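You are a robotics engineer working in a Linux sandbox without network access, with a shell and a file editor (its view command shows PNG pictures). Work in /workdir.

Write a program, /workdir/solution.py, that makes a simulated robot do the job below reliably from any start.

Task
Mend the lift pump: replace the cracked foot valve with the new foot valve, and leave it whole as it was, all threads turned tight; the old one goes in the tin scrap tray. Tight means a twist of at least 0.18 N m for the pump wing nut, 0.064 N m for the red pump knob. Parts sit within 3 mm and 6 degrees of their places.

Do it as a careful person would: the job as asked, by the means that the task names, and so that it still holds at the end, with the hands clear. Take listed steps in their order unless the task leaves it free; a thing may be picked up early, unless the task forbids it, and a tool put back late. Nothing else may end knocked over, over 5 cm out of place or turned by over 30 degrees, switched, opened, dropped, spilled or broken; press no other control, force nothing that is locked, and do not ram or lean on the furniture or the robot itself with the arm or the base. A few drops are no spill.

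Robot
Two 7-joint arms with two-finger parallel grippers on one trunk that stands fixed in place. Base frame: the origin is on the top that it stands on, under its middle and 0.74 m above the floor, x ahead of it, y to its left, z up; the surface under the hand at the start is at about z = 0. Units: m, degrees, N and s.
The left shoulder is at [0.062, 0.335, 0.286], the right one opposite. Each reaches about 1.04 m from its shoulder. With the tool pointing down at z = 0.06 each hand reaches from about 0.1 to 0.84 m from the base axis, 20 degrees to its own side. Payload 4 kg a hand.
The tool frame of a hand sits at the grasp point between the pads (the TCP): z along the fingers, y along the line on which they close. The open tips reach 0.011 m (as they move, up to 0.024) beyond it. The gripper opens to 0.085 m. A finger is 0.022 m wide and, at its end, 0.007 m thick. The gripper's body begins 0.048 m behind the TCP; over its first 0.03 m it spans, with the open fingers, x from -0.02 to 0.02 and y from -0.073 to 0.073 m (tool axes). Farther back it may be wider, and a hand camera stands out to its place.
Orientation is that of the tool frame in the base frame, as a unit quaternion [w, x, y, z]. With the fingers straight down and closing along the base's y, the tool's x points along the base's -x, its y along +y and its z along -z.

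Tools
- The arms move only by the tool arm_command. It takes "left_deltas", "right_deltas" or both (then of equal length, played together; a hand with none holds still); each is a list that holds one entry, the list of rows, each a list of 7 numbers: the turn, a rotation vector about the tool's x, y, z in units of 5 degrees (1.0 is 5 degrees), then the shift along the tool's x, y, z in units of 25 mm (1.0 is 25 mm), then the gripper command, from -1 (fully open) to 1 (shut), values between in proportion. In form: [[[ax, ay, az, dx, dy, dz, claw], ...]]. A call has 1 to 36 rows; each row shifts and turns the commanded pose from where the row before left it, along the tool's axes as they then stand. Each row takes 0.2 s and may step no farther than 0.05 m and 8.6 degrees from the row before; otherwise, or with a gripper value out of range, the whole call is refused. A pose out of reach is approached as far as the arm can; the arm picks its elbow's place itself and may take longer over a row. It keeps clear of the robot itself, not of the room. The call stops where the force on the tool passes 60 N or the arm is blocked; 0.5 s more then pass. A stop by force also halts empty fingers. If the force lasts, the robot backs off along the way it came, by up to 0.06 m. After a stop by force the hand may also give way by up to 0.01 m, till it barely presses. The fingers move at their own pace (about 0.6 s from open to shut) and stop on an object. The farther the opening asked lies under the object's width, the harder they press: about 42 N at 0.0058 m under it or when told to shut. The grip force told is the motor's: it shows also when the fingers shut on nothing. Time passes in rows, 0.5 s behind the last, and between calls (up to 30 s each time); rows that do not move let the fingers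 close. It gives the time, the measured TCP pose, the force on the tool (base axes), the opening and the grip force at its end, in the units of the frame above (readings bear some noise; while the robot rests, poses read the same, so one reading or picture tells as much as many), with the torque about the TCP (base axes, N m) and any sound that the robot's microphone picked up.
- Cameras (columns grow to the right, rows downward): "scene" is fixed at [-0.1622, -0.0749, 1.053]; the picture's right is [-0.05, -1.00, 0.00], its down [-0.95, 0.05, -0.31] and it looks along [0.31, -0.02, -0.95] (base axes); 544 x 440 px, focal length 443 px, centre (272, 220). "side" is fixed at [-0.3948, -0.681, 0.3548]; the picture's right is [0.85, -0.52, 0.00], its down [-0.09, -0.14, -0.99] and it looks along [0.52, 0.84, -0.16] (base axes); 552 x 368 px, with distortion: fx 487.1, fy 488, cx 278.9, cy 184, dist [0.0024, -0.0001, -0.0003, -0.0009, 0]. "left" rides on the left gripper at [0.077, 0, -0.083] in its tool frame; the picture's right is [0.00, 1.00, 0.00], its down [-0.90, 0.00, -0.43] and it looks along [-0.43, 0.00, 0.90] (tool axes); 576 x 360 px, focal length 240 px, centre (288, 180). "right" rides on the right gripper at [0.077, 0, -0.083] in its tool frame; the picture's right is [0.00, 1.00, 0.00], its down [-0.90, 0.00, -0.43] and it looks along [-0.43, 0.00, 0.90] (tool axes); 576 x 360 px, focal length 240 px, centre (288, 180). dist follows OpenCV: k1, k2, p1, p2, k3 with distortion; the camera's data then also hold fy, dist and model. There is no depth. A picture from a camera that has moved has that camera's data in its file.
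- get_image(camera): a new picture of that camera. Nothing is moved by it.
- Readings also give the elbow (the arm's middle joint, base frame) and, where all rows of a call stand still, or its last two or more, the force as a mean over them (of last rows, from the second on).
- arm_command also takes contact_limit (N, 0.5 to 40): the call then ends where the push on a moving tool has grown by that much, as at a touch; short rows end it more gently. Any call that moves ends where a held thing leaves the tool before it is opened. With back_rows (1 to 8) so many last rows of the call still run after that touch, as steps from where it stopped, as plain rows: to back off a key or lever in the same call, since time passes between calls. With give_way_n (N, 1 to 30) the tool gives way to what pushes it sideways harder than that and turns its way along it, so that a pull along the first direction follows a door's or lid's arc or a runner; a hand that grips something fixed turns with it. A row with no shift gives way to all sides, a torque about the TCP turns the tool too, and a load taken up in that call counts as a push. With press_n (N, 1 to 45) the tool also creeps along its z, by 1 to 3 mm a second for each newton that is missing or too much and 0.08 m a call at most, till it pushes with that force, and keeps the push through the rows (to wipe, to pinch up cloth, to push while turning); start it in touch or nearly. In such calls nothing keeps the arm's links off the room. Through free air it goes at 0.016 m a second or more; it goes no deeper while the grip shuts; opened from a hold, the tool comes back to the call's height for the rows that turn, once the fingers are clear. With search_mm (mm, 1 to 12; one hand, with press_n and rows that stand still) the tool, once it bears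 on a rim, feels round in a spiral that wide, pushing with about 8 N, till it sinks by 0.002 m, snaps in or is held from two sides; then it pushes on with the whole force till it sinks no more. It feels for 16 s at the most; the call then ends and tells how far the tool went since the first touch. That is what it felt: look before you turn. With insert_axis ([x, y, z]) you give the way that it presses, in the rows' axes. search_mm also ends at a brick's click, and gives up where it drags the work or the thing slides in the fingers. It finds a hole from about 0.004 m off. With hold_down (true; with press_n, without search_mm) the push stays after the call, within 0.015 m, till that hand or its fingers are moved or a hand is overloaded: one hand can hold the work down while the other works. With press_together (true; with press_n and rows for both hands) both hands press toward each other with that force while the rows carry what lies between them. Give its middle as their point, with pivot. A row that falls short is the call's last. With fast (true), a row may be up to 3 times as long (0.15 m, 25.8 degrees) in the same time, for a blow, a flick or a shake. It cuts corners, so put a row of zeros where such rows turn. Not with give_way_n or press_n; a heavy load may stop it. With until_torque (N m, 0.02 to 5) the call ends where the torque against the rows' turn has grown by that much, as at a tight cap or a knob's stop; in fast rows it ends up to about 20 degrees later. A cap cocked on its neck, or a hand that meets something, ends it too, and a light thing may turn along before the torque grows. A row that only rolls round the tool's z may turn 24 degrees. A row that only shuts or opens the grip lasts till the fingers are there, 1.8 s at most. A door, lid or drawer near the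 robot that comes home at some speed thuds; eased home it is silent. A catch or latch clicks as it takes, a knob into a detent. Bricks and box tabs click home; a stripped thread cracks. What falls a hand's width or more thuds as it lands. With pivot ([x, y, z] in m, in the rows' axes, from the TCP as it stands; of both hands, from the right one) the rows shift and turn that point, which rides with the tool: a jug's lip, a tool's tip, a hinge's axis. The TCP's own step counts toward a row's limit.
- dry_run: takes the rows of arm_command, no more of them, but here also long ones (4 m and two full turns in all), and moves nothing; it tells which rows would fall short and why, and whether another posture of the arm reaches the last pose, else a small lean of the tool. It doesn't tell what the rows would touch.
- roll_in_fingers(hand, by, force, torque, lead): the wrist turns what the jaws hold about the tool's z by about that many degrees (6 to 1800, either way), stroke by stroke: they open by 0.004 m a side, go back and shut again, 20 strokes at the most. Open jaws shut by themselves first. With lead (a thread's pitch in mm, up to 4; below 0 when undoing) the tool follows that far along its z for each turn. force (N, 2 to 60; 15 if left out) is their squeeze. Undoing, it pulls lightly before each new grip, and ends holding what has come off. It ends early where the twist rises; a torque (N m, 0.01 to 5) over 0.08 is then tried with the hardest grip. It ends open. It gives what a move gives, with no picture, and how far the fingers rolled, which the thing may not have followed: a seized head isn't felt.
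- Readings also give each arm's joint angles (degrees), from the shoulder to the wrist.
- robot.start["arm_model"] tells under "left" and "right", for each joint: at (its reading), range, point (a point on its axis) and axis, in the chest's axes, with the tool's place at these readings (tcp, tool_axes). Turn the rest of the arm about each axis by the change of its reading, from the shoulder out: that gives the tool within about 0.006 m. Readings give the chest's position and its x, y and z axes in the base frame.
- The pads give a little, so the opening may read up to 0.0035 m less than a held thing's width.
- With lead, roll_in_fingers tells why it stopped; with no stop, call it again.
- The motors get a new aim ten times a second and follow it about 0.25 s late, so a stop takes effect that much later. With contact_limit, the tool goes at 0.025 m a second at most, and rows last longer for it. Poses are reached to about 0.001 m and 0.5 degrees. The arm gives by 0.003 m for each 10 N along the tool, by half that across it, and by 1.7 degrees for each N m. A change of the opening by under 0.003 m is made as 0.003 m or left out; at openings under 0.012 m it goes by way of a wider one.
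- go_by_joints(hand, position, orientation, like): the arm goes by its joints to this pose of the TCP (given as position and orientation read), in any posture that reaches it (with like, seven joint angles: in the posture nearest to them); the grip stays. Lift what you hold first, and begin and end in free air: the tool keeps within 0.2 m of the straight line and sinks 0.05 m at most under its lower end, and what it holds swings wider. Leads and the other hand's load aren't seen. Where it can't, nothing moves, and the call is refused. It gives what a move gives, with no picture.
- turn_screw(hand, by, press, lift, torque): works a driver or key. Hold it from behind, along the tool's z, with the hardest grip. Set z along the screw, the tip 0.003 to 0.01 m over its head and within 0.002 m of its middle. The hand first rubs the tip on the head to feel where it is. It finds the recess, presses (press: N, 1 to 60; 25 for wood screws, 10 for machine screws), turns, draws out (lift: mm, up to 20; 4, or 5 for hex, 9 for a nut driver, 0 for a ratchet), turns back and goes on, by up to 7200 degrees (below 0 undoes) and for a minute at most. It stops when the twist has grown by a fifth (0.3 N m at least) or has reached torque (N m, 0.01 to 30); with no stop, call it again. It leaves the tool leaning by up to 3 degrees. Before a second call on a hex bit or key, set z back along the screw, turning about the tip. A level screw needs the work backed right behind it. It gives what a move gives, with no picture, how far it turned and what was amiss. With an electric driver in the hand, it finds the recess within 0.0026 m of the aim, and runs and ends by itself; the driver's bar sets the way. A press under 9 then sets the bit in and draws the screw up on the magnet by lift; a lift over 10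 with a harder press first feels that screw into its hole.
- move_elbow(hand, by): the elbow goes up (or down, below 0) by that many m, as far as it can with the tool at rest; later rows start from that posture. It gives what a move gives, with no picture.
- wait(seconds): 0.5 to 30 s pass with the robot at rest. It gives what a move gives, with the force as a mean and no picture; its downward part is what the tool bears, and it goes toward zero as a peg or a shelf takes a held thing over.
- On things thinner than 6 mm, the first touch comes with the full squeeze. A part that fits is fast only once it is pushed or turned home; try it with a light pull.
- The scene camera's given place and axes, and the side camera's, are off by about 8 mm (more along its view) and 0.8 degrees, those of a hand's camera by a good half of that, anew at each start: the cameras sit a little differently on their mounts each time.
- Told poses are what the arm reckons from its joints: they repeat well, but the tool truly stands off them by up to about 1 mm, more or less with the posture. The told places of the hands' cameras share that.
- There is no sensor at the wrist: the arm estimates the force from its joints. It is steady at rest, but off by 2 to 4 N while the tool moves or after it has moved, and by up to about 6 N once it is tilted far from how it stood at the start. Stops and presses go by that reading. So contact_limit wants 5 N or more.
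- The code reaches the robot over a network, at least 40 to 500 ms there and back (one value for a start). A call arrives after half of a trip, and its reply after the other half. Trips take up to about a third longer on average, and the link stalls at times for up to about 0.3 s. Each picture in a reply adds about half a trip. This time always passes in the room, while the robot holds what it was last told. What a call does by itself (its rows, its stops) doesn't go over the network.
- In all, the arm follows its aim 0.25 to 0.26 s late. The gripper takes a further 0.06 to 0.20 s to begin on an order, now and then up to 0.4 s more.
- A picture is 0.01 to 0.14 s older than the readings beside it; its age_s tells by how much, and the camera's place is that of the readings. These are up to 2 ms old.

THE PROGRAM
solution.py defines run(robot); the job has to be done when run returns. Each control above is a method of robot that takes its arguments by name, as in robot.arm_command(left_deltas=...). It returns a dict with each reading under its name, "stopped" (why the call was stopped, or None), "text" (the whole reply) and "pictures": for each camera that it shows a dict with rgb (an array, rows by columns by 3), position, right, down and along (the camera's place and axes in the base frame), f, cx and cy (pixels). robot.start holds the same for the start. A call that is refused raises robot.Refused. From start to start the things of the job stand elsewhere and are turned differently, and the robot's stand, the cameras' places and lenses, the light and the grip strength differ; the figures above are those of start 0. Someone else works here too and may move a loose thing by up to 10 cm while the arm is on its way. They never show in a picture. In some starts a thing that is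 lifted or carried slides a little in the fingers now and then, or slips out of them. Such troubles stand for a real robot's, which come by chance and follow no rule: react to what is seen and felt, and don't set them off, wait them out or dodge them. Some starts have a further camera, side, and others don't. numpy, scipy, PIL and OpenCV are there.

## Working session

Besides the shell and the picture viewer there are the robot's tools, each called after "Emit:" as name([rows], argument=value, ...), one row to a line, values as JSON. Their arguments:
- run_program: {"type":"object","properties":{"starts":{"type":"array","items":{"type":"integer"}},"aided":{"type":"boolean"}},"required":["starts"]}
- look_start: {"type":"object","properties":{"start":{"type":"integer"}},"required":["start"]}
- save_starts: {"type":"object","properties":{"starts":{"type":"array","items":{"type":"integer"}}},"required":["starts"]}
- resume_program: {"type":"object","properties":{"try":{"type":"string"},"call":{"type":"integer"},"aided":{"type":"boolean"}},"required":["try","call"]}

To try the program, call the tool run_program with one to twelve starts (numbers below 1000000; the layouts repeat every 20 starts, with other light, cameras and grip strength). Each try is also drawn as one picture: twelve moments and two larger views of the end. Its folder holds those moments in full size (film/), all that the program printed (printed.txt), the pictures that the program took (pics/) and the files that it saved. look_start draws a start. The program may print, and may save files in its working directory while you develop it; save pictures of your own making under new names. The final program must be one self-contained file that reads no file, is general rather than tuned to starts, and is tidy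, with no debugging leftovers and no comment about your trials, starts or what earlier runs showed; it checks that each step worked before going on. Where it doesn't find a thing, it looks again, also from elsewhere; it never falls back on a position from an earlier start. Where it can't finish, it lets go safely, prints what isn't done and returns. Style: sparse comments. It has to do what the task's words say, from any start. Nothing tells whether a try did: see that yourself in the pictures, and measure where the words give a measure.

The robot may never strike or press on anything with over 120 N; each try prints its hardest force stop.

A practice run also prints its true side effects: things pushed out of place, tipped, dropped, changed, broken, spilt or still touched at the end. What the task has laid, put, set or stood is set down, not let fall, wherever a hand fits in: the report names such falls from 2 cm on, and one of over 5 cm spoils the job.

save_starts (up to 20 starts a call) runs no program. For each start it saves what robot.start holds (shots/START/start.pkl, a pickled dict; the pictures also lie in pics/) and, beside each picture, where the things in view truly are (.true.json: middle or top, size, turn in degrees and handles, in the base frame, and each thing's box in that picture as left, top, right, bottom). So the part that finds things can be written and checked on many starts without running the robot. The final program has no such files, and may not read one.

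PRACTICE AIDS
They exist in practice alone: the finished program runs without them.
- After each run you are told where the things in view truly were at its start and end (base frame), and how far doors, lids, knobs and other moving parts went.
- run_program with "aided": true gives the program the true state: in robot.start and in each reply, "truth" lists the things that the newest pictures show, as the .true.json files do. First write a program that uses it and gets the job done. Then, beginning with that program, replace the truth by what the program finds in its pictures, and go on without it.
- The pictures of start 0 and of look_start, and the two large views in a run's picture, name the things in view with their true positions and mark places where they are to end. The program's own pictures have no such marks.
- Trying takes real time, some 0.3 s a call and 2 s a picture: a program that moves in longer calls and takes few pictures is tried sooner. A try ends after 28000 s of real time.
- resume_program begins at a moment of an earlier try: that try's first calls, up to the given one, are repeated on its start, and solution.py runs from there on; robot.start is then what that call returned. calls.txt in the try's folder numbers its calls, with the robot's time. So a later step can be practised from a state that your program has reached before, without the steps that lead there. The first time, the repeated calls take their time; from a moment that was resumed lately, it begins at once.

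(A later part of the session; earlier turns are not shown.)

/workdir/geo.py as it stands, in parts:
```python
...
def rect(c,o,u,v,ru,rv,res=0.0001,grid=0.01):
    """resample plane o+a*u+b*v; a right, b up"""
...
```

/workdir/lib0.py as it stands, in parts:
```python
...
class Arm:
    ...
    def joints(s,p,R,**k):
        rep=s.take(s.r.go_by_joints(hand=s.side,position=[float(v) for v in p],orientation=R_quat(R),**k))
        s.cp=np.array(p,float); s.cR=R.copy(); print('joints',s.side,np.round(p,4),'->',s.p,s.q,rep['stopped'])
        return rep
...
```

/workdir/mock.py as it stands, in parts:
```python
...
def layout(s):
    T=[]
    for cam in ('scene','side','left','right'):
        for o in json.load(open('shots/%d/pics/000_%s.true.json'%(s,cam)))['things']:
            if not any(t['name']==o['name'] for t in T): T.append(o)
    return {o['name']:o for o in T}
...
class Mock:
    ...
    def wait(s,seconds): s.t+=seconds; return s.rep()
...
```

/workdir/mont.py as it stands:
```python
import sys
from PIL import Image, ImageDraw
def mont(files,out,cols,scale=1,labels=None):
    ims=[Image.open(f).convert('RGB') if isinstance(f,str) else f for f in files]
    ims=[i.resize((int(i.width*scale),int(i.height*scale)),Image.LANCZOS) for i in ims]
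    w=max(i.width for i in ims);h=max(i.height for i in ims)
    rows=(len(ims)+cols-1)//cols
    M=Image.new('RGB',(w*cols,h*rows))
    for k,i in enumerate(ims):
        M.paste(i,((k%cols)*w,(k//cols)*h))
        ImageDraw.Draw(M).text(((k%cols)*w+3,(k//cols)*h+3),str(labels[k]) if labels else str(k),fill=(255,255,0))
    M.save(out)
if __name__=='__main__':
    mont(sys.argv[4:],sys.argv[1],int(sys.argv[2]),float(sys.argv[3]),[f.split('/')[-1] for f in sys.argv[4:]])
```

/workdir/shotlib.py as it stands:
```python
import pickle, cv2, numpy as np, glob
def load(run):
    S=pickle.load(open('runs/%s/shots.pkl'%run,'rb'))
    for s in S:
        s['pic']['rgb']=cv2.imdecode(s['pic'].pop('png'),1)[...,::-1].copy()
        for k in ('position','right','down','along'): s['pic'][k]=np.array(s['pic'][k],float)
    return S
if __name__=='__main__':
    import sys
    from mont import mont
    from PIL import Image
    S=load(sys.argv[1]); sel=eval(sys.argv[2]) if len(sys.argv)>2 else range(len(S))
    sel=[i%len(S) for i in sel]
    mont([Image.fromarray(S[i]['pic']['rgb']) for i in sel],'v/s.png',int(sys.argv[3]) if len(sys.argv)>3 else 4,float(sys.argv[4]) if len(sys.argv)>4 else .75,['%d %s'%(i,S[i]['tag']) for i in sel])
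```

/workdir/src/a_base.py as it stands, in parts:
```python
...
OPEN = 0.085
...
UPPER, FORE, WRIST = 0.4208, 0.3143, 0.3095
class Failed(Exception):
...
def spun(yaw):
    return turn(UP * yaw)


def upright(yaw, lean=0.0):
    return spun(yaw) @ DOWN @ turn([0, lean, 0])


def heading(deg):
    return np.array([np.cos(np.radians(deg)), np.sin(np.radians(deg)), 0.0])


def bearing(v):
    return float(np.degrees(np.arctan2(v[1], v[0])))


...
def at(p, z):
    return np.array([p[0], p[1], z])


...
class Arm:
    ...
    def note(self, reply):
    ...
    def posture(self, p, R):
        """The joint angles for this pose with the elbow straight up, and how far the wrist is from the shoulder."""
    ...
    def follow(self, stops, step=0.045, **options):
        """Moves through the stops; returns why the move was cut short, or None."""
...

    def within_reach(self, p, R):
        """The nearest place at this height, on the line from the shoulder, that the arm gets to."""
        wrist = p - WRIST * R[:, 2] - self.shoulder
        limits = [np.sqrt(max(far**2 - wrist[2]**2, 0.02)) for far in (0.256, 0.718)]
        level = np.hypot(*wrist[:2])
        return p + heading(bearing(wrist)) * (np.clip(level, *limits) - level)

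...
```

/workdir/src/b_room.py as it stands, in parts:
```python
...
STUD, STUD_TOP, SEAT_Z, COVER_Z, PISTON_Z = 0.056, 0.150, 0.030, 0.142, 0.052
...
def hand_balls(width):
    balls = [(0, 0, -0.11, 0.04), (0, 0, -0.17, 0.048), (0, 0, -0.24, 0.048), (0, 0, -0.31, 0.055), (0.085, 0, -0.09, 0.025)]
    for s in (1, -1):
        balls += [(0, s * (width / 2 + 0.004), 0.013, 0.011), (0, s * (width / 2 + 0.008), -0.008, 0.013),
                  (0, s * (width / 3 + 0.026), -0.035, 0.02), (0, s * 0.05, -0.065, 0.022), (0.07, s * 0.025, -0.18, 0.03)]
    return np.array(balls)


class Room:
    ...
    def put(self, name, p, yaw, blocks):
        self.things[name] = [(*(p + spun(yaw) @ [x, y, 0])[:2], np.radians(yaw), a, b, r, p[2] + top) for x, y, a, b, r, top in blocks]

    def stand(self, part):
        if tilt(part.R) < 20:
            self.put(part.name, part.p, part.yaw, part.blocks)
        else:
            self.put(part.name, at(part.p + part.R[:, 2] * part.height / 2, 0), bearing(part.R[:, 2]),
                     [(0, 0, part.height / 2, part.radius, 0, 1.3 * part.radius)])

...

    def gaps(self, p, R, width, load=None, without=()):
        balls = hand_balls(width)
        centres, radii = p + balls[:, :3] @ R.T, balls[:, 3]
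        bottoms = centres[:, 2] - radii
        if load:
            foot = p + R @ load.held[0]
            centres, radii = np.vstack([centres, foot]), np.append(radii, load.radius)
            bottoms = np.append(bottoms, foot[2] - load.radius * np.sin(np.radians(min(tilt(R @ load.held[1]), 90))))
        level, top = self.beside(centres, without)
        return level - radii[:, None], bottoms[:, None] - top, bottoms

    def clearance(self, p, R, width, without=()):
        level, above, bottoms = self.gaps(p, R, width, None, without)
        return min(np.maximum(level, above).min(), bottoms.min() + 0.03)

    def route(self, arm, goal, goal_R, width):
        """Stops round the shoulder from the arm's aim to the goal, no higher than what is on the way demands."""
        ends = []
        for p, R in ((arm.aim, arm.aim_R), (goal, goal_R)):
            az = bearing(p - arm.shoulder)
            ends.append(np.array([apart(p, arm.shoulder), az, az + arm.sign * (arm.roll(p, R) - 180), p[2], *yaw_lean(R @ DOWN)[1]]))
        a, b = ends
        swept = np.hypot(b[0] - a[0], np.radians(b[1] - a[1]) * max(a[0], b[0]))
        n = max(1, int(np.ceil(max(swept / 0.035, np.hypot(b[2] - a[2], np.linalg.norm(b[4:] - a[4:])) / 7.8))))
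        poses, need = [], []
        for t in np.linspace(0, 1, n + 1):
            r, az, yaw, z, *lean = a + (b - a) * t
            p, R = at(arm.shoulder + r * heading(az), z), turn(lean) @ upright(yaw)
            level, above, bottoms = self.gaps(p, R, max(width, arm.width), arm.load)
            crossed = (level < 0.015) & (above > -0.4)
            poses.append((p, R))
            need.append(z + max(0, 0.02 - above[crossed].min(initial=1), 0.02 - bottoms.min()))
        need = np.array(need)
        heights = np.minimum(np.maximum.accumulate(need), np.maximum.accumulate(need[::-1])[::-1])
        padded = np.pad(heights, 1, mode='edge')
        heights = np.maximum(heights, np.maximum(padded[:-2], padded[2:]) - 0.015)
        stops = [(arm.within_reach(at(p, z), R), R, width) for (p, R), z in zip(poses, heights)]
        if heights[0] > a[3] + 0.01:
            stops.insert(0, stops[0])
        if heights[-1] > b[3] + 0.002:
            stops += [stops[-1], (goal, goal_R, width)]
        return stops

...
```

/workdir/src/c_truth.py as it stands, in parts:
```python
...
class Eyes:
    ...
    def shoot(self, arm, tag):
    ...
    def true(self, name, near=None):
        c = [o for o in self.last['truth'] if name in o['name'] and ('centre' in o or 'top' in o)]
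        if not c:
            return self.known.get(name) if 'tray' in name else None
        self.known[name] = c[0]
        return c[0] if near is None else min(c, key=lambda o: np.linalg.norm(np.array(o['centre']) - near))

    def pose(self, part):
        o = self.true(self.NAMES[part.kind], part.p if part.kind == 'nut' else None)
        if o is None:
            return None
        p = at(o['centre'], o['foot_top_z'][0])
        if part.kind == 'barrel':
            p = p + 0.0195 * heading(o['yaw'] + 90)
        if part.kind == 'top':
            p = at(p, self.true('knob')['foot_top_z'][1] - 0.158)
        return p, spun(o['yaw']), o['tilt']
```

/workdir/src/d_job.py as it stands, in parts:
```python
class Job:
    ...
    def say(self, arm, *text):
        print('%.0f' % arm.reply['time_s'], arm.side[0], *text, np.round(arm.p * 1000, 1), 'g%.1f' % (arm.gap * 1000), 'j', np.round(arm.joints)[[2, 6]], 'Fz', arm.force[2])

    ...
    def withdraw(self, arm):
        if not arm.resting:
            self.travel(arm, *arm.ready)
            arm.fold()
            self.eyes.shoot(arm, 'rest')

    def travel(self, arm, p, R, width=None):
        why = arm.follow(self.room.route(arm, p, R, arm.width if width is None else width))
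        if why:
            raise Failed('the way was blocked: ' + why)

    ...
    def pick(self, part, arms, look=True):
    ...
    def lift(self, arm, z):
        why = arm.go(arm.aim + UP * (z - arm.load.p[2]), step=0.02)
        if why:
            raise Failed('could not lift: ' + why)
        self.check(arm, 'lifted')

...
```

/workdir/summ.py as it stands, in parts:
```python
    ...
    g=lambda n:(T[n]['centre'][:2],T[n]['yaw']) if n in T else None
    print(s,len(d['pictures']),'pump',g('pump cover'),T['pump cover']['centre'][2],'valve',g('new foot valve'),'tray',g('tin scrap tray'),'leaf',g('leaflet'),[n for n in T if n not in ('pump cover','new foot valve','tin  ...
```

View /workdir/v/s.png

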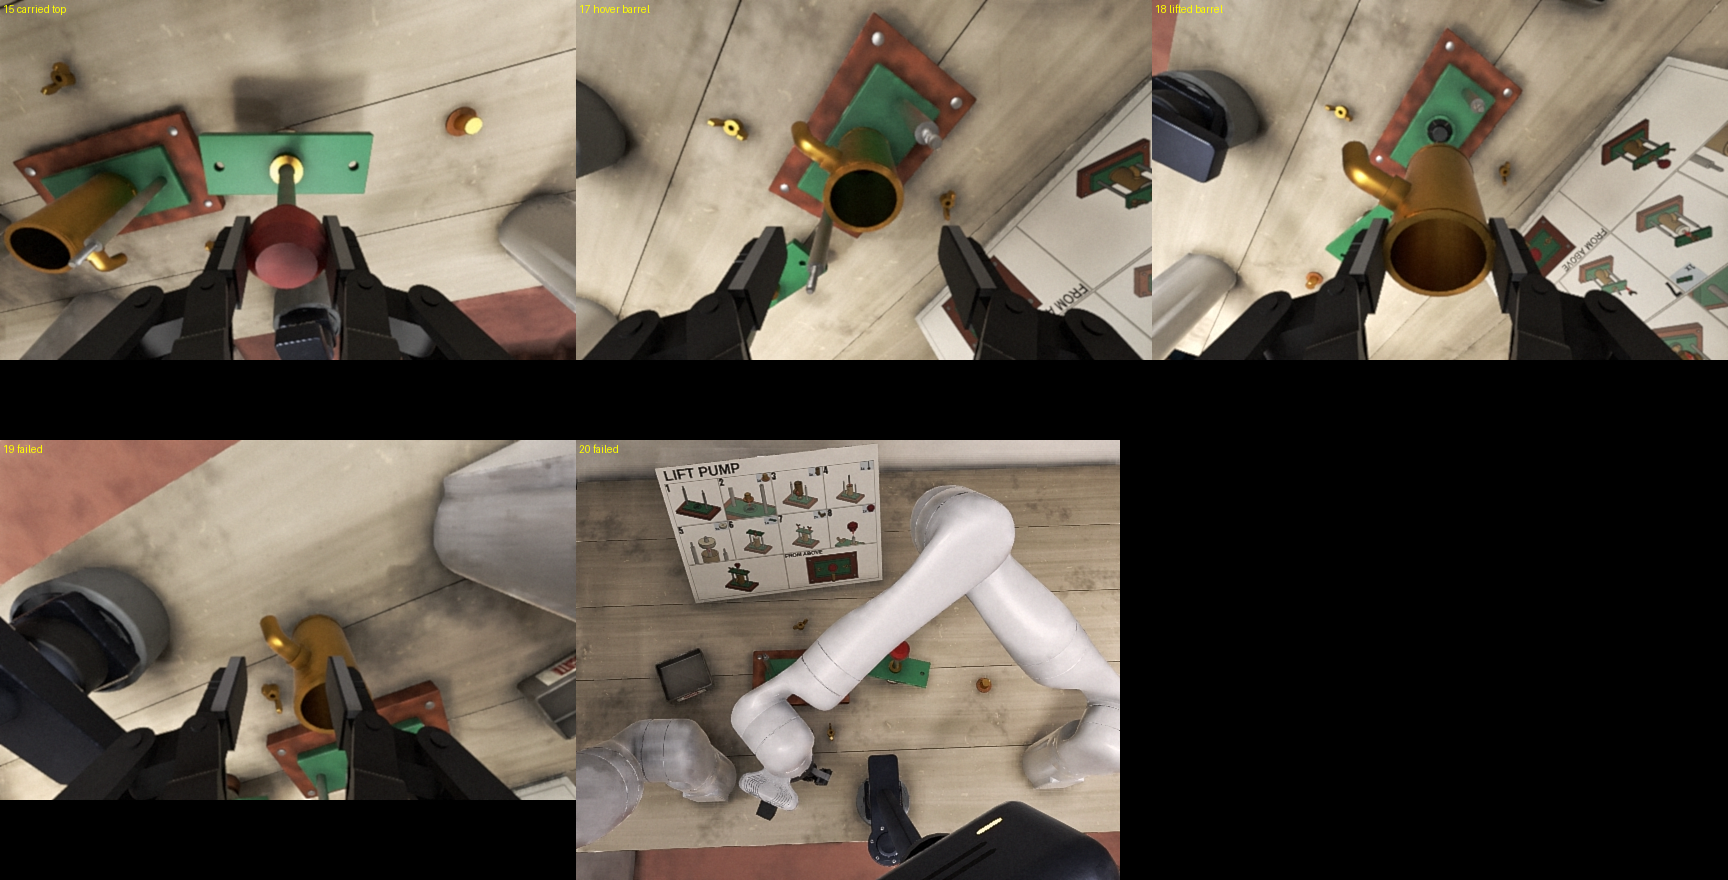

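```bash
cd /workdir; grep -n -E " (15[6-9]|16[01])\.[0-9] s" runs/022_start0/calls.txt; cat > e3.py <<'E'

def run(robot):
    J=Job(robot); A=J.arms[1]; J.worker=A; J.arms[0].resting=True; J.calibrated=list(J.arms); A.width=0.045
    J.centre,J.yaw=np.array([.21,-.045,0]),-90
    J.room.put('leaflet',np.array([.575,.014,0]),-99,[(0,y,0.21,0.033,0,h) for y,h in ((-0.064,0.1),(0,0.19),(0.064,0.27))])
    J.room.put('pump',J.centre,J.yaw,[(0,0,0.095,0.058,0,SEAT_Z),(STUD,0,0,0,0.006,STUD_TOP),(-STUD,0,0,0,0.006,STUD_TOP)])
    J.room.put('tray',np.array([.3,.136,0]),-111,[(0,0,0.05,0.045,0,0.024)])
    for part,p,y in ((J.nuts[0],(.33,-.044),4),(J.nuts[1],(.331,-.105),-12),(J.top,(.224,-.239),-135),(J.barrel,(.3448,.2698),-45),(J.new,(.031,-.11),0)):
        part.p,part.R=at(p,0),spun(y); J.room.stand(part)
    def views(p,tag,z=.12):
        az=bearing(p-A.shoulder)
        for roll,dz in ((100,0),(0,.04),(-100,0)) if A.joints[6]<0 else ((-100,0),(0,.04),(100,0)):
            J.travel(A,at(p,z+dz),upright(az+180+roll),OPEN); J.eyes.shoot(A,tag)
    for part,spot,lean,z in ((J.nuts[0],(.33,.0),40,.15),(J.nuts[1],(.34,-.07),0,.18),(J.new,(.15,.13),55,.12),(J.barrel,(.36,.27),50,.14),(J.top,(.22,-.22),40,.2)):
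        J.pick(part,[A]); J.lift(A,.03)
        spot=at(spot,z); az=bearing(spot-A.shoulder)
        J.travel(A,spot-heading(az)*.05,upright(az+180,lean))
        A.load=None; A.follow([(A.aim+heading(az)*.02*k,A.aim_R,A.width if k<2 else part.opening) for k in range(1,5)])
        print(A.reply['text'].split('\n')[-3:])
        robot.wait(seconds=2)
        J.travel(A,at(spot,.25),upright(az+180),OPEN); J.eyes.shoot(A,'dropped '+part.kind)
        o=J.eyes.true(J.eyes.NAMES[part.kind],spot if part.kind=='nut' else None)
        if o is None: J.eyes.shoot(None,'dropped'); o=J.eyes.true(J.eyes.NAMES[part.kind])
        print(o)
        if o and o['centre'][2]>-.1:
            p=at(o['centre'],0); J.room.put(part.name,p,0,[(0,0,0,0,part.height/2,o['foot_top_z'][1])])
            try: views(p,'fallen '+part.kind,.08+o['foot_top_z'][1])
            except Failed as e: print(e)
    J.withdraw(A); J.eyes.shoot(None,'end')
E
cat src/a_base.py src/b_room.py src/c_truth.py src/d_job.py e3.py > solution.py
```

```text
94:94 156.7 s arm_command
95:95 157.9 s arm_command
96:96 158.9 s arm_command
97:97 158.9 s get_image
```

Emit:
resume_program(try="022_start0", call=96, aided=true)

```text
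start 0: the program crashed; ended at 218 s after 35 calls; force stops 1, the hardest at 66 N; side effects: none; picture: runs/023_start0/film.png
truly, at the start (base frame, m): new foot valve middle [0.031, -0.11, 0.011], turned -149.0 degrees; pump barrel middle [0.19, -0.045, 0.075], turned -90.0 degrees; pump plunger middle [0.21, -0.045, 0.119], turned -90.0 degrees; white rod guide middle [0.21, -0.045, 0.123], turned -90.0 degrees; pump cover middle [0.21, -0.045, 0.142], turned -90.0 degrees; pump wing nut middle [0.21, 0.011, 0.153], turned -90.0 degrees; pump wing nut middle [0.21, -0.101, 0.153], turned -90.0 degrees; red pump knob middle [0.21, -0.045, 0.195], turned -90.0 degrees; tin scrap tray top [0.3, 0.136, 0.004], turned -111.0 degrees; leaflet middle [0.575, 0.014, 0.133], turned -99.0 degrees; tin scrap tray middle [0.3, 0.136, 0.012], turned -111.0 degrees
truly, at the end (base frame, m): new foot valve middle [0.031, -0.11, 0.011], turned -149.0 degrees; pump barrel middle [0.331, 0.256, 0.045], turned -45.0 degrees; pump plunger middle [0.224, -0.24, 0.067], turned -135.0 degrees; white rod guide middle [0.224, -0.239, 0.03], turned -135.0 degrees; pump cover middle [0.224, -0.239, 0.049], turned -135.0 degrees; pump wing nut middle [0.353, -0.038, 0.007], turned -53.0 degrees; pump wing nut middle [0.392, -0.035, 0.007], turned -35.0 degrees; red pump knob middle [0.224, -0.24, 0.143], turned -135.0 degrees; cracked foot valve middle [0.299, 0.136, 0.015], turned -75.0 degrees; tin scrap tray top [0.3, 0.136, 0.004], turned -111.0 degrees; tin scrap tray middle [0.3, 0.136, 0.012], turned -111.0 degrees; leaflet middle [0.575, 0.014, 0.133], turned -99.0 degrees
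167 l grip first wing nut [329.8 -43.9  26.8] g14.7 j [63. -6.] Fz 1.3
168 l lifted first wing nut off [ 0.7 -0.8 -0.7] yaw 0.3 tilt 0 [329.3 -44.9  57.3] g14.7 j [65. -8.] Fz -2.7
['chest position: [0.0001, -0.0001, 0.2857]', 'chest axes: [[1.0, 0.0, 0.0], [0.0, 1.0, 0.0], [0.0, 0.0, 1.0]]', 'heard: thud']
{'name': 'pump wing nut', 'centre': [0.392, -0.035, 0.007], 'size': [0.038, 0.015, 0.022], 'yaw': -35.0, 'tilt': 117, 'foot_top_z': [-0.005, 0.018]}
195 l grip second wing nut [ 330.8 -105.6   27. ] g14.7 j [70.  3.] Fz 1.4
196 l lifted second wing nut off [ 0.5 -1.   0.5] yaw 0.1 tilt 0 [ 330.2 -105.9   57.5] g14.7 j [73.  2.] Fz -0.5
['chest position: [0.0001, -0.0001, 0.2857]', 'chest axes: [[1.0, 0.0, 0.0], [0.0, 1.0, 0.0], [0.0, 0.0, 1.0]]', 'heard: thud']
{'name': 'pump wing nut', 'centre': [0.353, -0.038, 0.007], 'size': [0.038, 0.015, 0.022], 'yaw': -53.0, 'tilt': 117, 'foot_top_z': [-0.005, 0.018]}
Traceback (most recent call last):
  File "solution.py", line 695, in run
    J.pick(part,[A]); J.lift(A,.03)
    ~~~~~~^^^^^^^^^^
  File "solution.py", line 447, in pick
    self.travel(arm, p + UP * clear, R, part.opening)
    ~~~~~~~~~~~^^^^^^^^^^^^^^^^^^^^^^^^^^^^^^^^^^^^^^
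  File "solution.py", line 393, in travel
    raise Failed('the way was blocked: ' + why)
<run_path>.Failed: the way was blocked: stopped in row 11 (left hand): the force on the tool passed its limit at 66 N (the readings are from after the stop); the commanded pose is now the measured one
```

```bash
cd /workdir; ls runs/023_start0/film; python3 shotlib.py 023_start0 "[2,3,4,5,9,10,11]" 4 0.75; python3 mont.py v/a.png 3 0.9 $(ls runs/023_start0/film/* | tail -3)
```

```text
00_0s.png
01_18s.png
02_35s.png
03_53s.png
04_71s.png
05_93s.png
06_105s.png
07_124s.png
08_146s.png
09_173s.png
10_195s.png
11_218s.png
```

View /workdir/v/a.png

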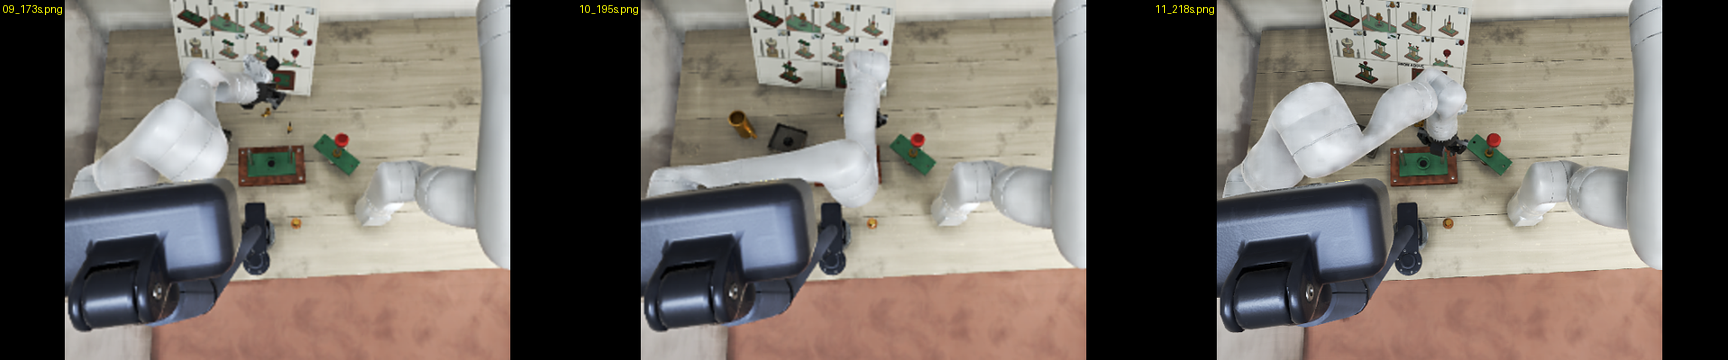

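```bash
cd /workdir; python3 - <<'E'
b=open('src/b_room.py').read()
b=b.replace('''    def gaps(self, p, R, width, load=None, without=()):
        balls = hand_balls(width)
''','''    def gaps(self, p, R, widths, load=None, without=()):
        balls = np.vstack([hand_balls(width) for width in widths])
''')
b=b.replace("self.gaps(p, R, width, None, without)","self.gaps(p, R, [width], None, without)")
b=b.replace("self.gaps(p, R, max(width, arm.width), arm.load)","self.gaps(p, R, np.linspace(0, max(width, arm.width), 3), arm.load)")
open('src/b_room.py','w').write(b)
a=open('src/a_base.py').read()
a=a.replace('''    def within_reach(''','''    def sag(self):
        """How far the elbow has sunk below its highest place."""
        return self.shoulder[2] + UPPER * np.cos(np.radians(self.posture(self.p, self.R)[0][1])) - self.reply[self.side + '_elbow'][2]

    def within_reach(''')
open('src/a_base.py','w').write(a)
d=open('src/d_job.py').read()
d=d.replace("'Fz', arm.force[2])","'Fz', arm.force[2], 'sag %.0f' % (arm.sag() * 1000))")
d=d.replace('''            raise Failed('the way was blocked: ' + why)
''','''            raise Failed('the way was blocked: ' + why)
        if arm.sag() > 0.04:
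            self.say(arm, 'elbow', arm.reply[arm.side + '_elbow'], arm.joints)
            arm.note(self.robot.move_elbow(hand=arm.side, by=float(arm.sag())))
            self.say(arm, 'raised', arm.reply[arm.side + '_elbow'], arm.joints, arm.reply['stopped'], np.round(1000 * (arm.p - arm.aim), 1))
''')
open('src/d_job.py','w').write(d)
e=open('e3.py').read()
e=e.replace("(J.nuts[0],(.33,.0),40,.15),(J.nuts[1],(.34,-.07),0,.18),","(J.nuts[0],(.33,.0),0,.08),")
open('e3.py','w').write(e)
E
cat src/a_base.py src/b_room.py src/c_truth.py src/d_job.py e3.py > solution.py
```

```text
(no output)
```

Emit:
resume_program(try="022_start0", call=96, aided=true)

```text
start 0: the program crashed; ended at 203 s after 25 calls; force stops 0; side effects: pump valve is still touched; picture: runs/024_start0/film.png
truly, at the start (base frame, m): new foot valve middle [0.031, -0.11, 0.011], turned -149.0 degrees; pump barrel middle [0.19, -0.045, 0.075], turned -90.0 degrees; pump plunger middle [0.21, -0.045, 0.119], turned -90.0 degrees; white rod guide middle [0.21, -0.045, 0.123], turned -90.0 degrees; pump cover middle [0.21, -0.045, 0.142], turned -90.0 degrees; pump wing nut middle [0.21, 0.011, 0.153], turned -90.0 degrees; pump wing nut middle [0.21, -0.101, 0.153], turned -90.0 degrees; red pump knob middle [0.21, -0.045, 0.195], turned -90.0 degrees; tin scrap tray top [0.3, 0.136, 0.004], turned -111.0 degrees; leaflet middle [0.575, 0.014, 0.133], turned -99.0 degrees; tin scrap tray middle [0.3, 0.136, 0.012], turned -111.0 degrees
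truly, at the end (base frame, m): new foot valve middle [0.067, -0.086, 0.104], turned -155.0 degrees; pump barrel middle [0.331, 0.256, 0.045], turned -45.0 degrees; pump plunger middle [0.224, -0.24, 0.067], turned -135.0 degrees; pump cover middle [0.224, -0.239, 0.049], turned -135.0 degrees; pump wing nut middle [0.331, -0.105, 0.011], turned -12.0 degrees; pump wing nut middle [0.32, 0.013, 0.011], turned -51.0 degrees; red pump knob middle [0.224, -0.24, 0.143], turned -135.0 degrees; cracked foot valve middle [0.299, 0.136, 0.015], turned -75.0 degrees; tin scrap tray top [0.3, 0.136, 0.004], turned -111.0 degrees; tin scrap tray middle [0.3, 0.136, 0.012], turned -111.0 degrees
163 l elbow [0.0499, -0.0139, 0.5278] [93.3, 54.1, 67.5, 103.0, -56.1, 64.3, -9.5] [329.3 -45.   77.1] g33.6 j [ 68. -10.] Fz -3.5 sag 93
166 l raised [0.161, 0.0889, 0.616] [68.6, 38.0, 21.8, 102.1, -19.2, 43.6, -40.7] None [ 0.2 -0.2  0.2] [330.2 -44.2  77.2] g33.6 j [ 22. -41.] Fz -1.4 sag 5
169 l grip first wing nut [329.5 -44.3  27.1] g14.7 j [ 19. -39.] Fz -0.3 sag 5
170 l lifted first wing nut off [ 0.1 -0.6  0.2] yaw 0.1 tilt 0 [329.9 -44.7  57.2] g14.7 j [ 21. -40.] Fz -1.2 sag 5
["left joints allow a turn about the tool's z of: [230.0, -230.0]", 'chest position: [0.0001, -0.0001, 0.2857]', 'chest axes: [[1.0, 0.0, 0.0], [0.0, 1.0, 0.0], [0.0, 0.0, 1.0]]']
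{'name': 'pump wing nut', 'centre': [0.32, 0.013, 0.011], 'size': [0.038, 0.015, 0.022], 'yaw': -51.0, 'tilt': 0, 'foot_top_z': [0.0, 0.022]}
197 l grip new valve [  30.5 -109.7   31.2] g17.9 j [  6. -28.] Fz 2.5 sag -2
198 l lifted new valve off [ 0.4 -0.9 -1. ] yaw -148.9 tilt 0 [  30.8 -110.2   61.9] g17.9 j [  7. -28.] Fz -1.8 sag -1
Traceback (most recent call last):
  File "solution.py", line 705, in run
    J.travel(A,spot-heading(az)*.05,upright(az+180,lean))
    ~~~~~~~~^^^^^^^^^^^^^^^^^^^^^^^^^^^^^^^^^^^^^^^^^^^^^
  File "solution.py", line 397, in travel
    raise Failed('the way was blocked: ' + why)
<run_path>.Failed: the way was blocked: fell short
```

```bash
cd /workdir; python3 - <<'E'
import pickle
s=pickle.load(open('shots/0/start.pkl','rb'))
m=s['arm_model']['left']
print(type(m), m.keys() if isinstance(m,dict) else '')
print([j['range'] for j in m['joints']] if 'joints' in m else m)
e=open('e3.py').read()
e=e.replace("(J.nuts[0],(.33,.0),0,.08),(J.new,(.15,.13),55,.12),(J.barrel,(.36,.27),50,.14),(J.top,(.22,-.22),40,.2)","(J.new,(.11,.10),-50,.15),(J.barrel,(.36,.28),-45,.15),(J.top,(.30,-.20),35,.2)")
e=e.replace("        print(A.reply['text'].split('\\n')[-3:])\n","")
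open('e3.py','w').write(e)
E
cat src/a_base.py src/b_room.py src/c_truth.py src/d_job.py e3.py > solution.py
```

```text
<class 'dict'> dict_keys(['at', 'range', 'point', 'axis', 'slides', 'tcp', 'tool_axes'])
{'at': [24.75, 11.42, -16.82, 85.26, 3.27, 83.8, 138.44], 'range': [[-175.0, 175.0], [-126.0, 126.0], [-175.0, 175.0], [2.0, 145.0], [-175.0, 175.0], [-117.0, 117.0], [-175.0, 175.0]], 'point': [[0.06, 0.33, -0.1283], [0.0623, 0.3349, 0.0], [0.1027, 0.3232, 0.2063], [0.1364, 0.301, 0.4128], [0.2871, 0.1586, 0.3907], [0.3657, 0.0886, 0.3793], [0.3655, 0.0884, 0.2119]], 'axis': [[0.0, 0.0, -1.0], [0.4187, 0.9081, 0.0], [0.1797, -0.0829, 0.9802], [0.6583, 0.7506, -0.0573], [0.7433, -0.6602, -0.1078], [0.664, 0.7477, -0.0006], [-0.0003, -0.0005, -1.0]], 'slides': [False, False, False, False, False, False, False], 'tcp': [0.3655, 0.0883, 0.0698], 'tool_axes': [[-1.0, 0.0007, 0.0003], [0.0007, 1.0, -0.0005], [-0.0003, -0.0005, -1.0]]}
```

Emit:
resume_program(try="022_start0", call=96, aided=true)

```text
start 0: the program crashed; ended at 185 s after 13 calls; force stops 0; side effects: none; picture: runs/025_start0/film.png
truly, at the start (base frame, m): new foot valve middle [0.031, -0.11, 0.011], turned -149.0 degrees; pump barrel middle [0.19, -0.045, 0.075], turned -90.0 degrees; pump plunger middle [0.21, -0.045, 0.119], turned -90.0 degrees; white rod guide middle [0.21, -0.045, 0.123], turned -90.0 degrees; pump cover middle [0.21, -0.045, 0.142], turned -90.0 degrees; pump wing nut middle [0.21, 0.011, 0.153], turned -90.0 degrees; pump wing nut middle [0.21, -0.101, 0.153], turned -90.0 degrees; red pump knob middle [0.21, -0.045, 0.195], turned -90.0 degrees; tin scrap tray top [0.3, 0.136, 0.004], turned -111.0 degrees; leaflet middle [0.575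, 0.014, 0.133], turned -99.0 degrees; tin scrap tray middle [0.3, 0.136, 0.012], turned -111.0 degrees
truly, at the end (base frame, m): new foot valve middle [0.083, 0.209, 0.012], turned -174.0 degrees; pump barrel middle [0.331, 0.256, 0.045], turned -45.0 degrees; pump plunger middle [0.224, -0.24, 0.067], turned -135.0 degrees; pump cover middle [0.224, -0.239, 0.049], turned -135.0 degrees; pump wing nut middle [0.331, -0.105, 0.011], turned -12.0 degrees; pump wing nut middle [0.33, -0.044, 0.011], turned 4.0 degrees; red pump knob middle [0.224, -0.24, 0.143], turned -135.0 degrees; cracked foot valve middle [0.299, 0.136, 0.015], turned -75.0 degrees; tin scrap tray top [0.3, 0.136, 0.004], turned -111.0 degrees
167 l grip new valve [  31.  -109.9   31. ] g17.9 j [22. 19.] Fz 0.7 sag 5
168 l lifted new valve off [-0.2 -0.5 -1. ] yaw -148.8 tilt 0 [  30.5 -110.2   61. ] g17.9 j [23. 17.] Fz -2.6 sag 5
{'name': 'new foot valve', 'centre': [0.083, 0.209, 0.012], 'size': [0.032, 0.032, 0.022], 'yaw': -174.0, 'tilt': 112, 'foot_top_z': [-0.011, 0.035]}
the way was blocked: stopped in row 24 (left hand): the arm was blocked (upper arm on something outside); the commanded pose is now the measured one
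Traceback (most recent call last):
  File "solution.py", line 703, in run
    J.pick(part,[A]); J.lift(A,.03)
    ~~~~~~^^^^^^^^^^
  File "solution.py", line 455, in pick
    self.travel(arm, p + UP * clear, R, part.opening)
    ~~~~~~~~~~~^^^^^^^^^^^^^^^^^^^^^^^^^^^^^^^^^^^^^^
  File "solution.py", line 397, in travel
    raise Failed('the way was blocked: ' + why)
<run_path>.Failed: the way was blocked: fell short
```

```bash
cd /workdir; tail -14 runs/025_start0/calls.txt; python3 shotlib.py 025_start0 "[2]" 1 1; python3 mont.py v/a.png 3 0.9 $(ls runs/025_start0/film/* | tail -2) v/s.png
```

```text
96 158.9 s arm_command
97 163.4 s arm_command
98 163.5 s get_image
99 166.1 s arm_command
100 167.2 s arm_command
101 168.2 s arm_command
102 168.2 s get_image
103 171.2 s arm_command
104 172.6 s arm_command
105 175.1 s wait
106 177.6 s arm_command
107 177.7 s get_image
108 183.0 s arm_command
109 184.9 s arm_command
```

View /workdir/v/a.png

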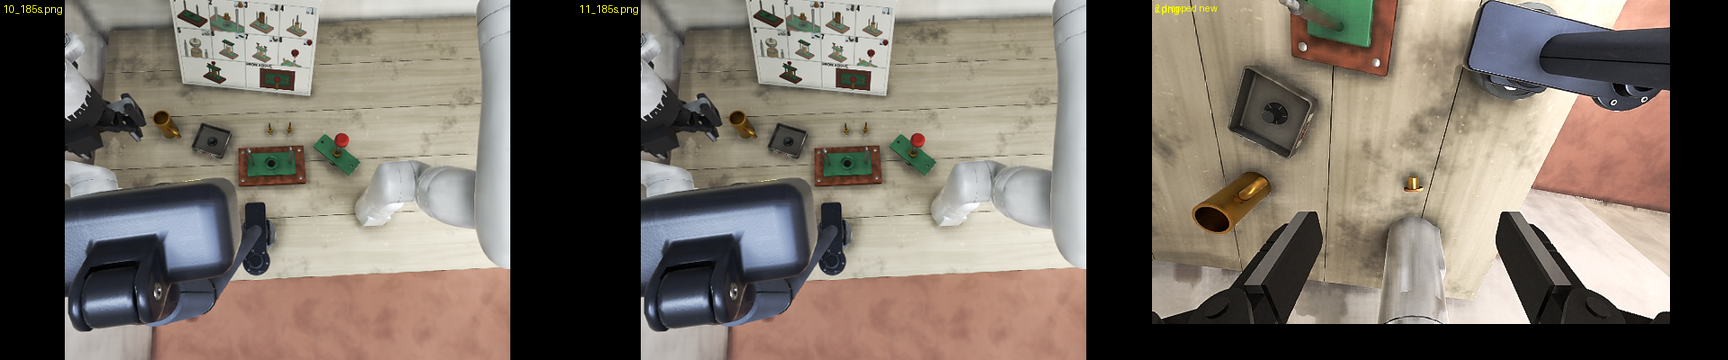

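```bash
cd /workdir; python3 shotlib.py 022_start0 "[1,2,3,5,6,7,8,13,14,15,16,17,18,21,22,23,24,25,26,27]" 4 0.75
```

```text
(no output)
```

View /workdir/v/s.png

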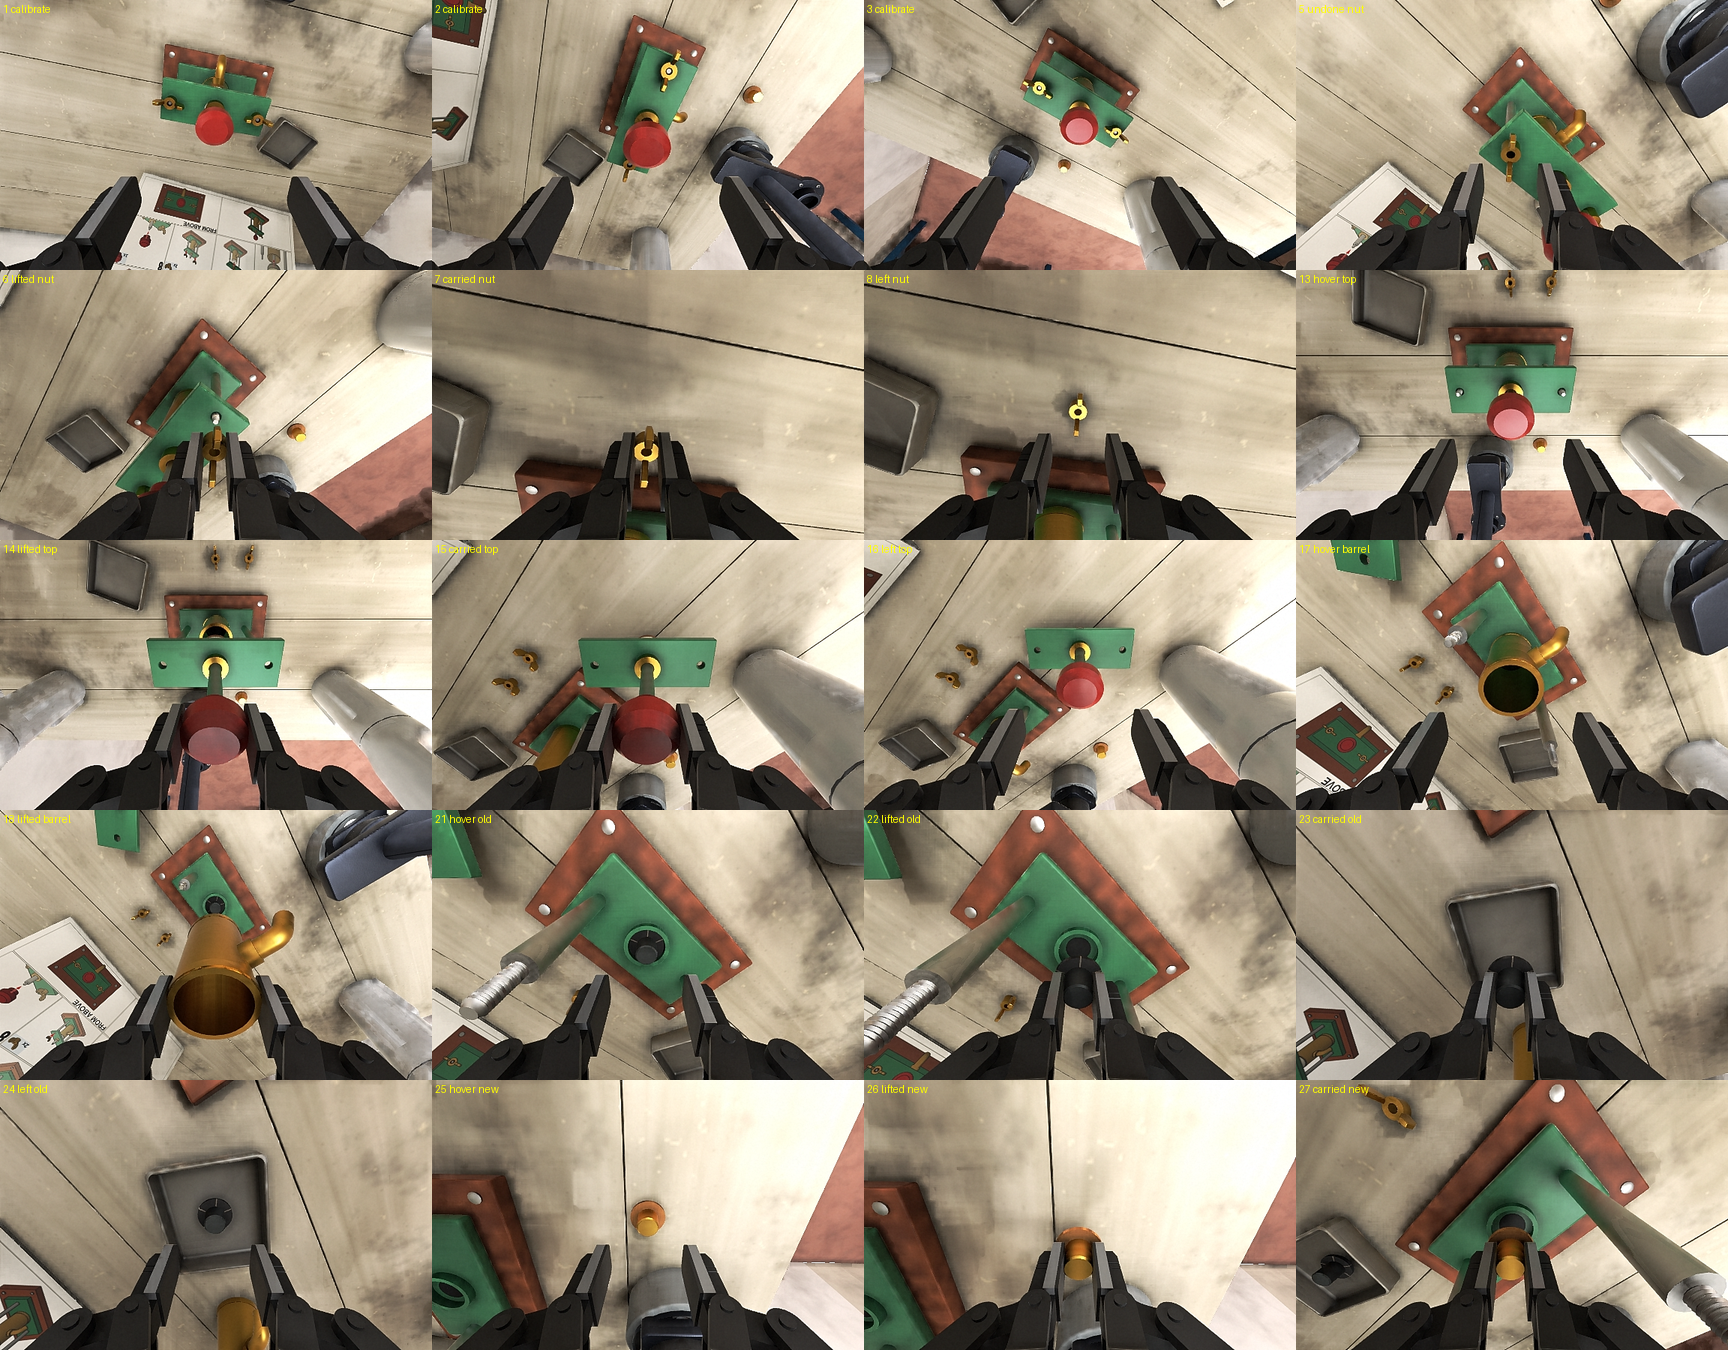

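```bash
cd /workdir; cat > col.py <<'E'
import shotlib, cv2, numpy as np, pickle
from PIL import Image
from mont import mont
def feats(rgb):
    x=cv2.GaussianBlur(rgb.astype(np.float32),(0,0),0.6)
    L=np.log(x+12); a=L[...,0]-L[...,1]; b=L[...,2]-L[...,1]
    m=(x[...,1]>70)&(x.max(2)<240)&(abs(a-.05)<.15)&(b<-.04)&(b>-.45)
    return a-np.median(a[m]),b-np.median(b[m]),x[...,1]/np.median(x[...,1][m]),(np.median(a[m]),np.median(b[m]),np.median(x[...,1][m]))
if __name__=='__main__':
    ims=[]
    for run,idx in (('022_start0',[2,8,18,25]),('022_start7',[2,8,18,25]),('022_start8',[2,8,18,14]),('022_start15',[2,8,18,30])):
        S=shotlib.load(run)
        for i in idx:
            rgb=S[i]['pic']['rgb']; a,b,l,t=feats(rgb); print(run,i,np.round(t,2))
            c=lambda z:z[20:320,138:438]
            ims+=[Image.fromarray(c(rgb)),Image.fromarray(c(np.clip(np.dstack([a*1.0,-a*2,-b*1.2])*255,0,255).astype(np.uint8)))]
    mont(ims,'v/a.png',8,.72)
E
python3 col.py | tr '\n' ' '
```

```text
022_start0 2 [ 7.0000e-02 -1.5000e-01  1.5654e+02] 022_start0 8 [ 8.0000e-02 -1.6000e-01  1.6357e+02] 022_start0 18 [ 7.0000e-02 -1.4000e-01  1.7483e+02] 022_start0 25 [ 8.0000e-02 -1.5000e-01  1.5053e+02] 022_start7 2 [  0.15  -0.21 133.63] 022_start7 8 [  0.16  -0.21 117.3 ] 022_start7 18 [  0.14  -0.19 132.81] 022_start7 25 [  0.16  -0.21 114.77] 022_start8 2 [ 7.0000e-02 -1.3000e-01  1.6151e+02] 022_start8 8 [ 9.0000e-02 -1.4000e-01  1.2695e+02] 022_start8 18 [ 7.0000e-02 -1.3000e-01  1.6774e+02] 022_start8 14 [ 8.0000e-02 -1.4000e-01  1.5277e+02] 022_start15 2 [ 1.0000e-01 -1.5000e-01  1.8793e+02] 022_start15 8 [ 1.2000e-01 -1.8000e-01  1.4687e+02] 022_start15 18 [ 9.0000e-02 -1.3000e-01  1.7831e+02] 022_start15 30 [ 7.00e-02 -1.20e-01  1.78e+02] 
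```

View /workdir/v/a.png

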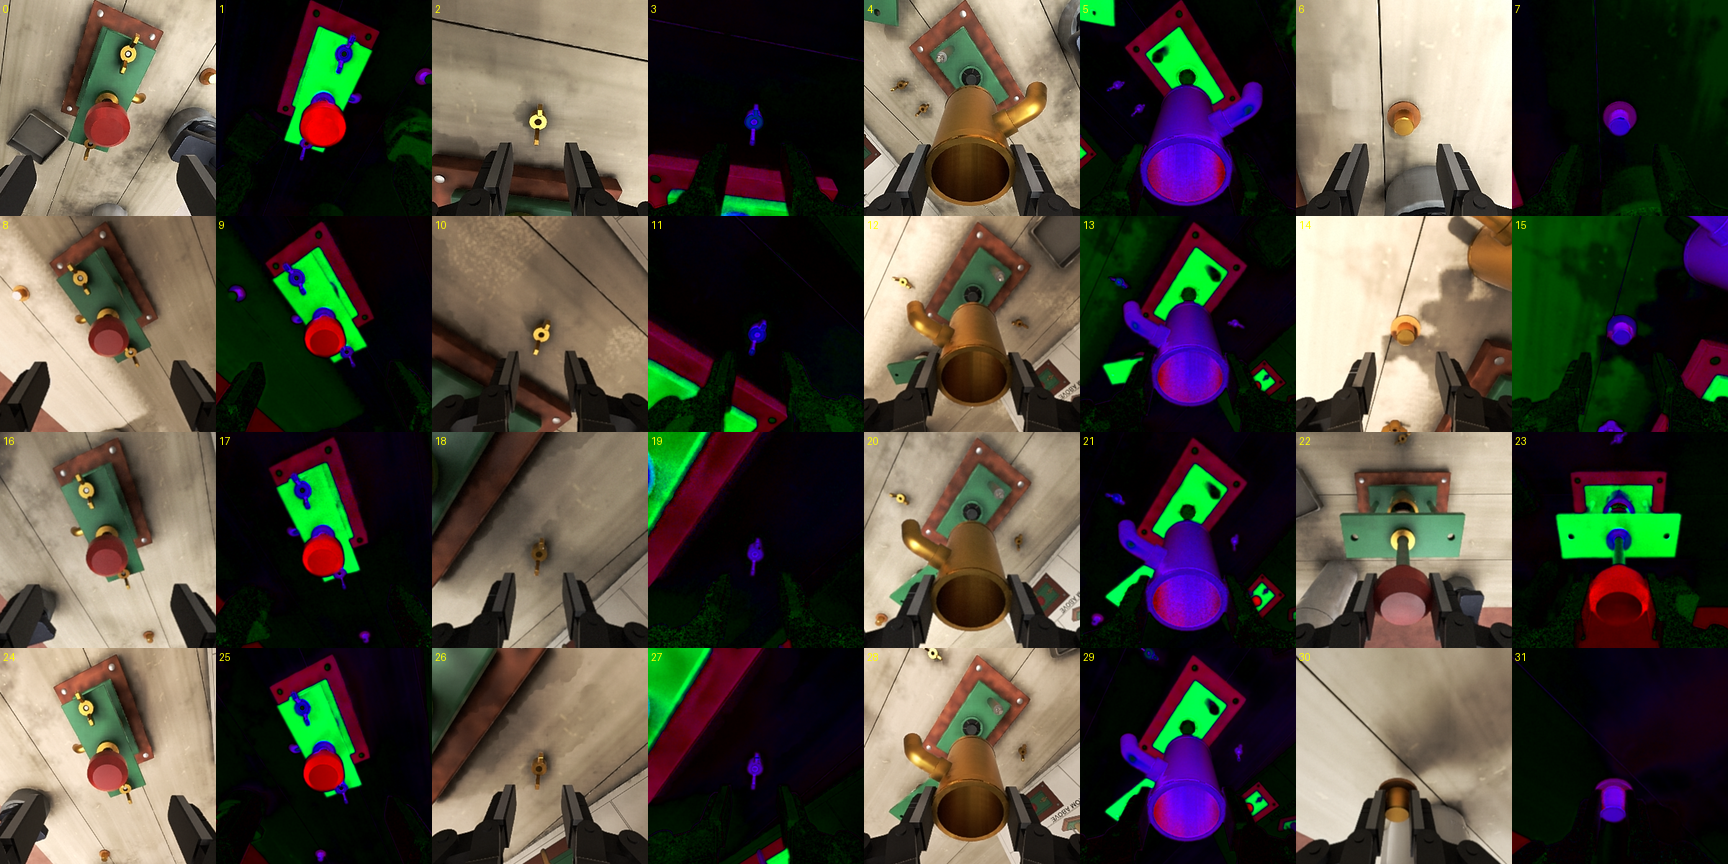

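```bash
cd /workdir; cat > t1.py <<'E'
import pickle, json, numpy as np, cv2, geo, shotlib
from PIL import Image
from mont import mont
from mock import layout
def cam(p):
    p=dict(p)
    for k in('position','right','down','along'): p[k]=np.array(p[k],float)
    return p
ims=[]
h=lambda d:np.array([np.cos(np.radians(d)),np.sin(np.radians(d)),0])
for s in range(20):
    st=pickle.load(open('shots/%d/start.pkl'%s,'rb')); L=layout(s); o=L['tin scrap tray']; c=np.array(o.get('centre',o.get('top'))); c[2]=.024
    ims.append(Image.fromarray(geo.rect(cam(st['pictures']['scene']),c,h(o['yaw']),h(o['yaw']+90),(-.1,.1),(-.1,.1),.001,0)))
for run in ('022_start0','022_start7','022_start8','022_start15'):
    S=shotlib.load(run); L=layout(int(run.split('start')[1])); o=L['tin scrap tray']; c=np.array(o.get('centre',o.get('top'))); c[2]=.024
    for s in S[1:4]+[x for x in S if x['tag']=='carried old']+[x for x in S if x['tag']=='left old']:
        ims.append(Image.fromarray(geo.rect(s['pic'],c,h(o['yaw']),h(o['yaw']+90),(-.1,.1),(-.1,.1),.001,0)))
mont(ims,'v/a.png',10,.85)
ims=[]
for s in (3,8,17):
    st=pickle.load(open('shots/%d/start.pkl'%s,'rb')); o=layout(s)['leaflet']
    v=h(o['yaw']+90)*.193+np.array([0,0,.265]); v/=np.linalg.norm(v)
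    for k in ('scene',):
        ims.append(Image.fromarray(geo.rect(cam(st['pictures'][k]),o['centre'],h(o['yaw']),v,(-.25,.25),(-.2,.2),.001,0.05)))
mont(ims,'v/b.png',3,1.1)
a,b=Image.open('v/a.png'),Image.open('v/b.png'); M=Image.new('RGB',(1700,a.height+b.height)); M.paste(a,(0,0)); M.paste(b,(0,a.height)); M.save('v/a.png')
E
python3 t1.py
```

```text
(no output)
```

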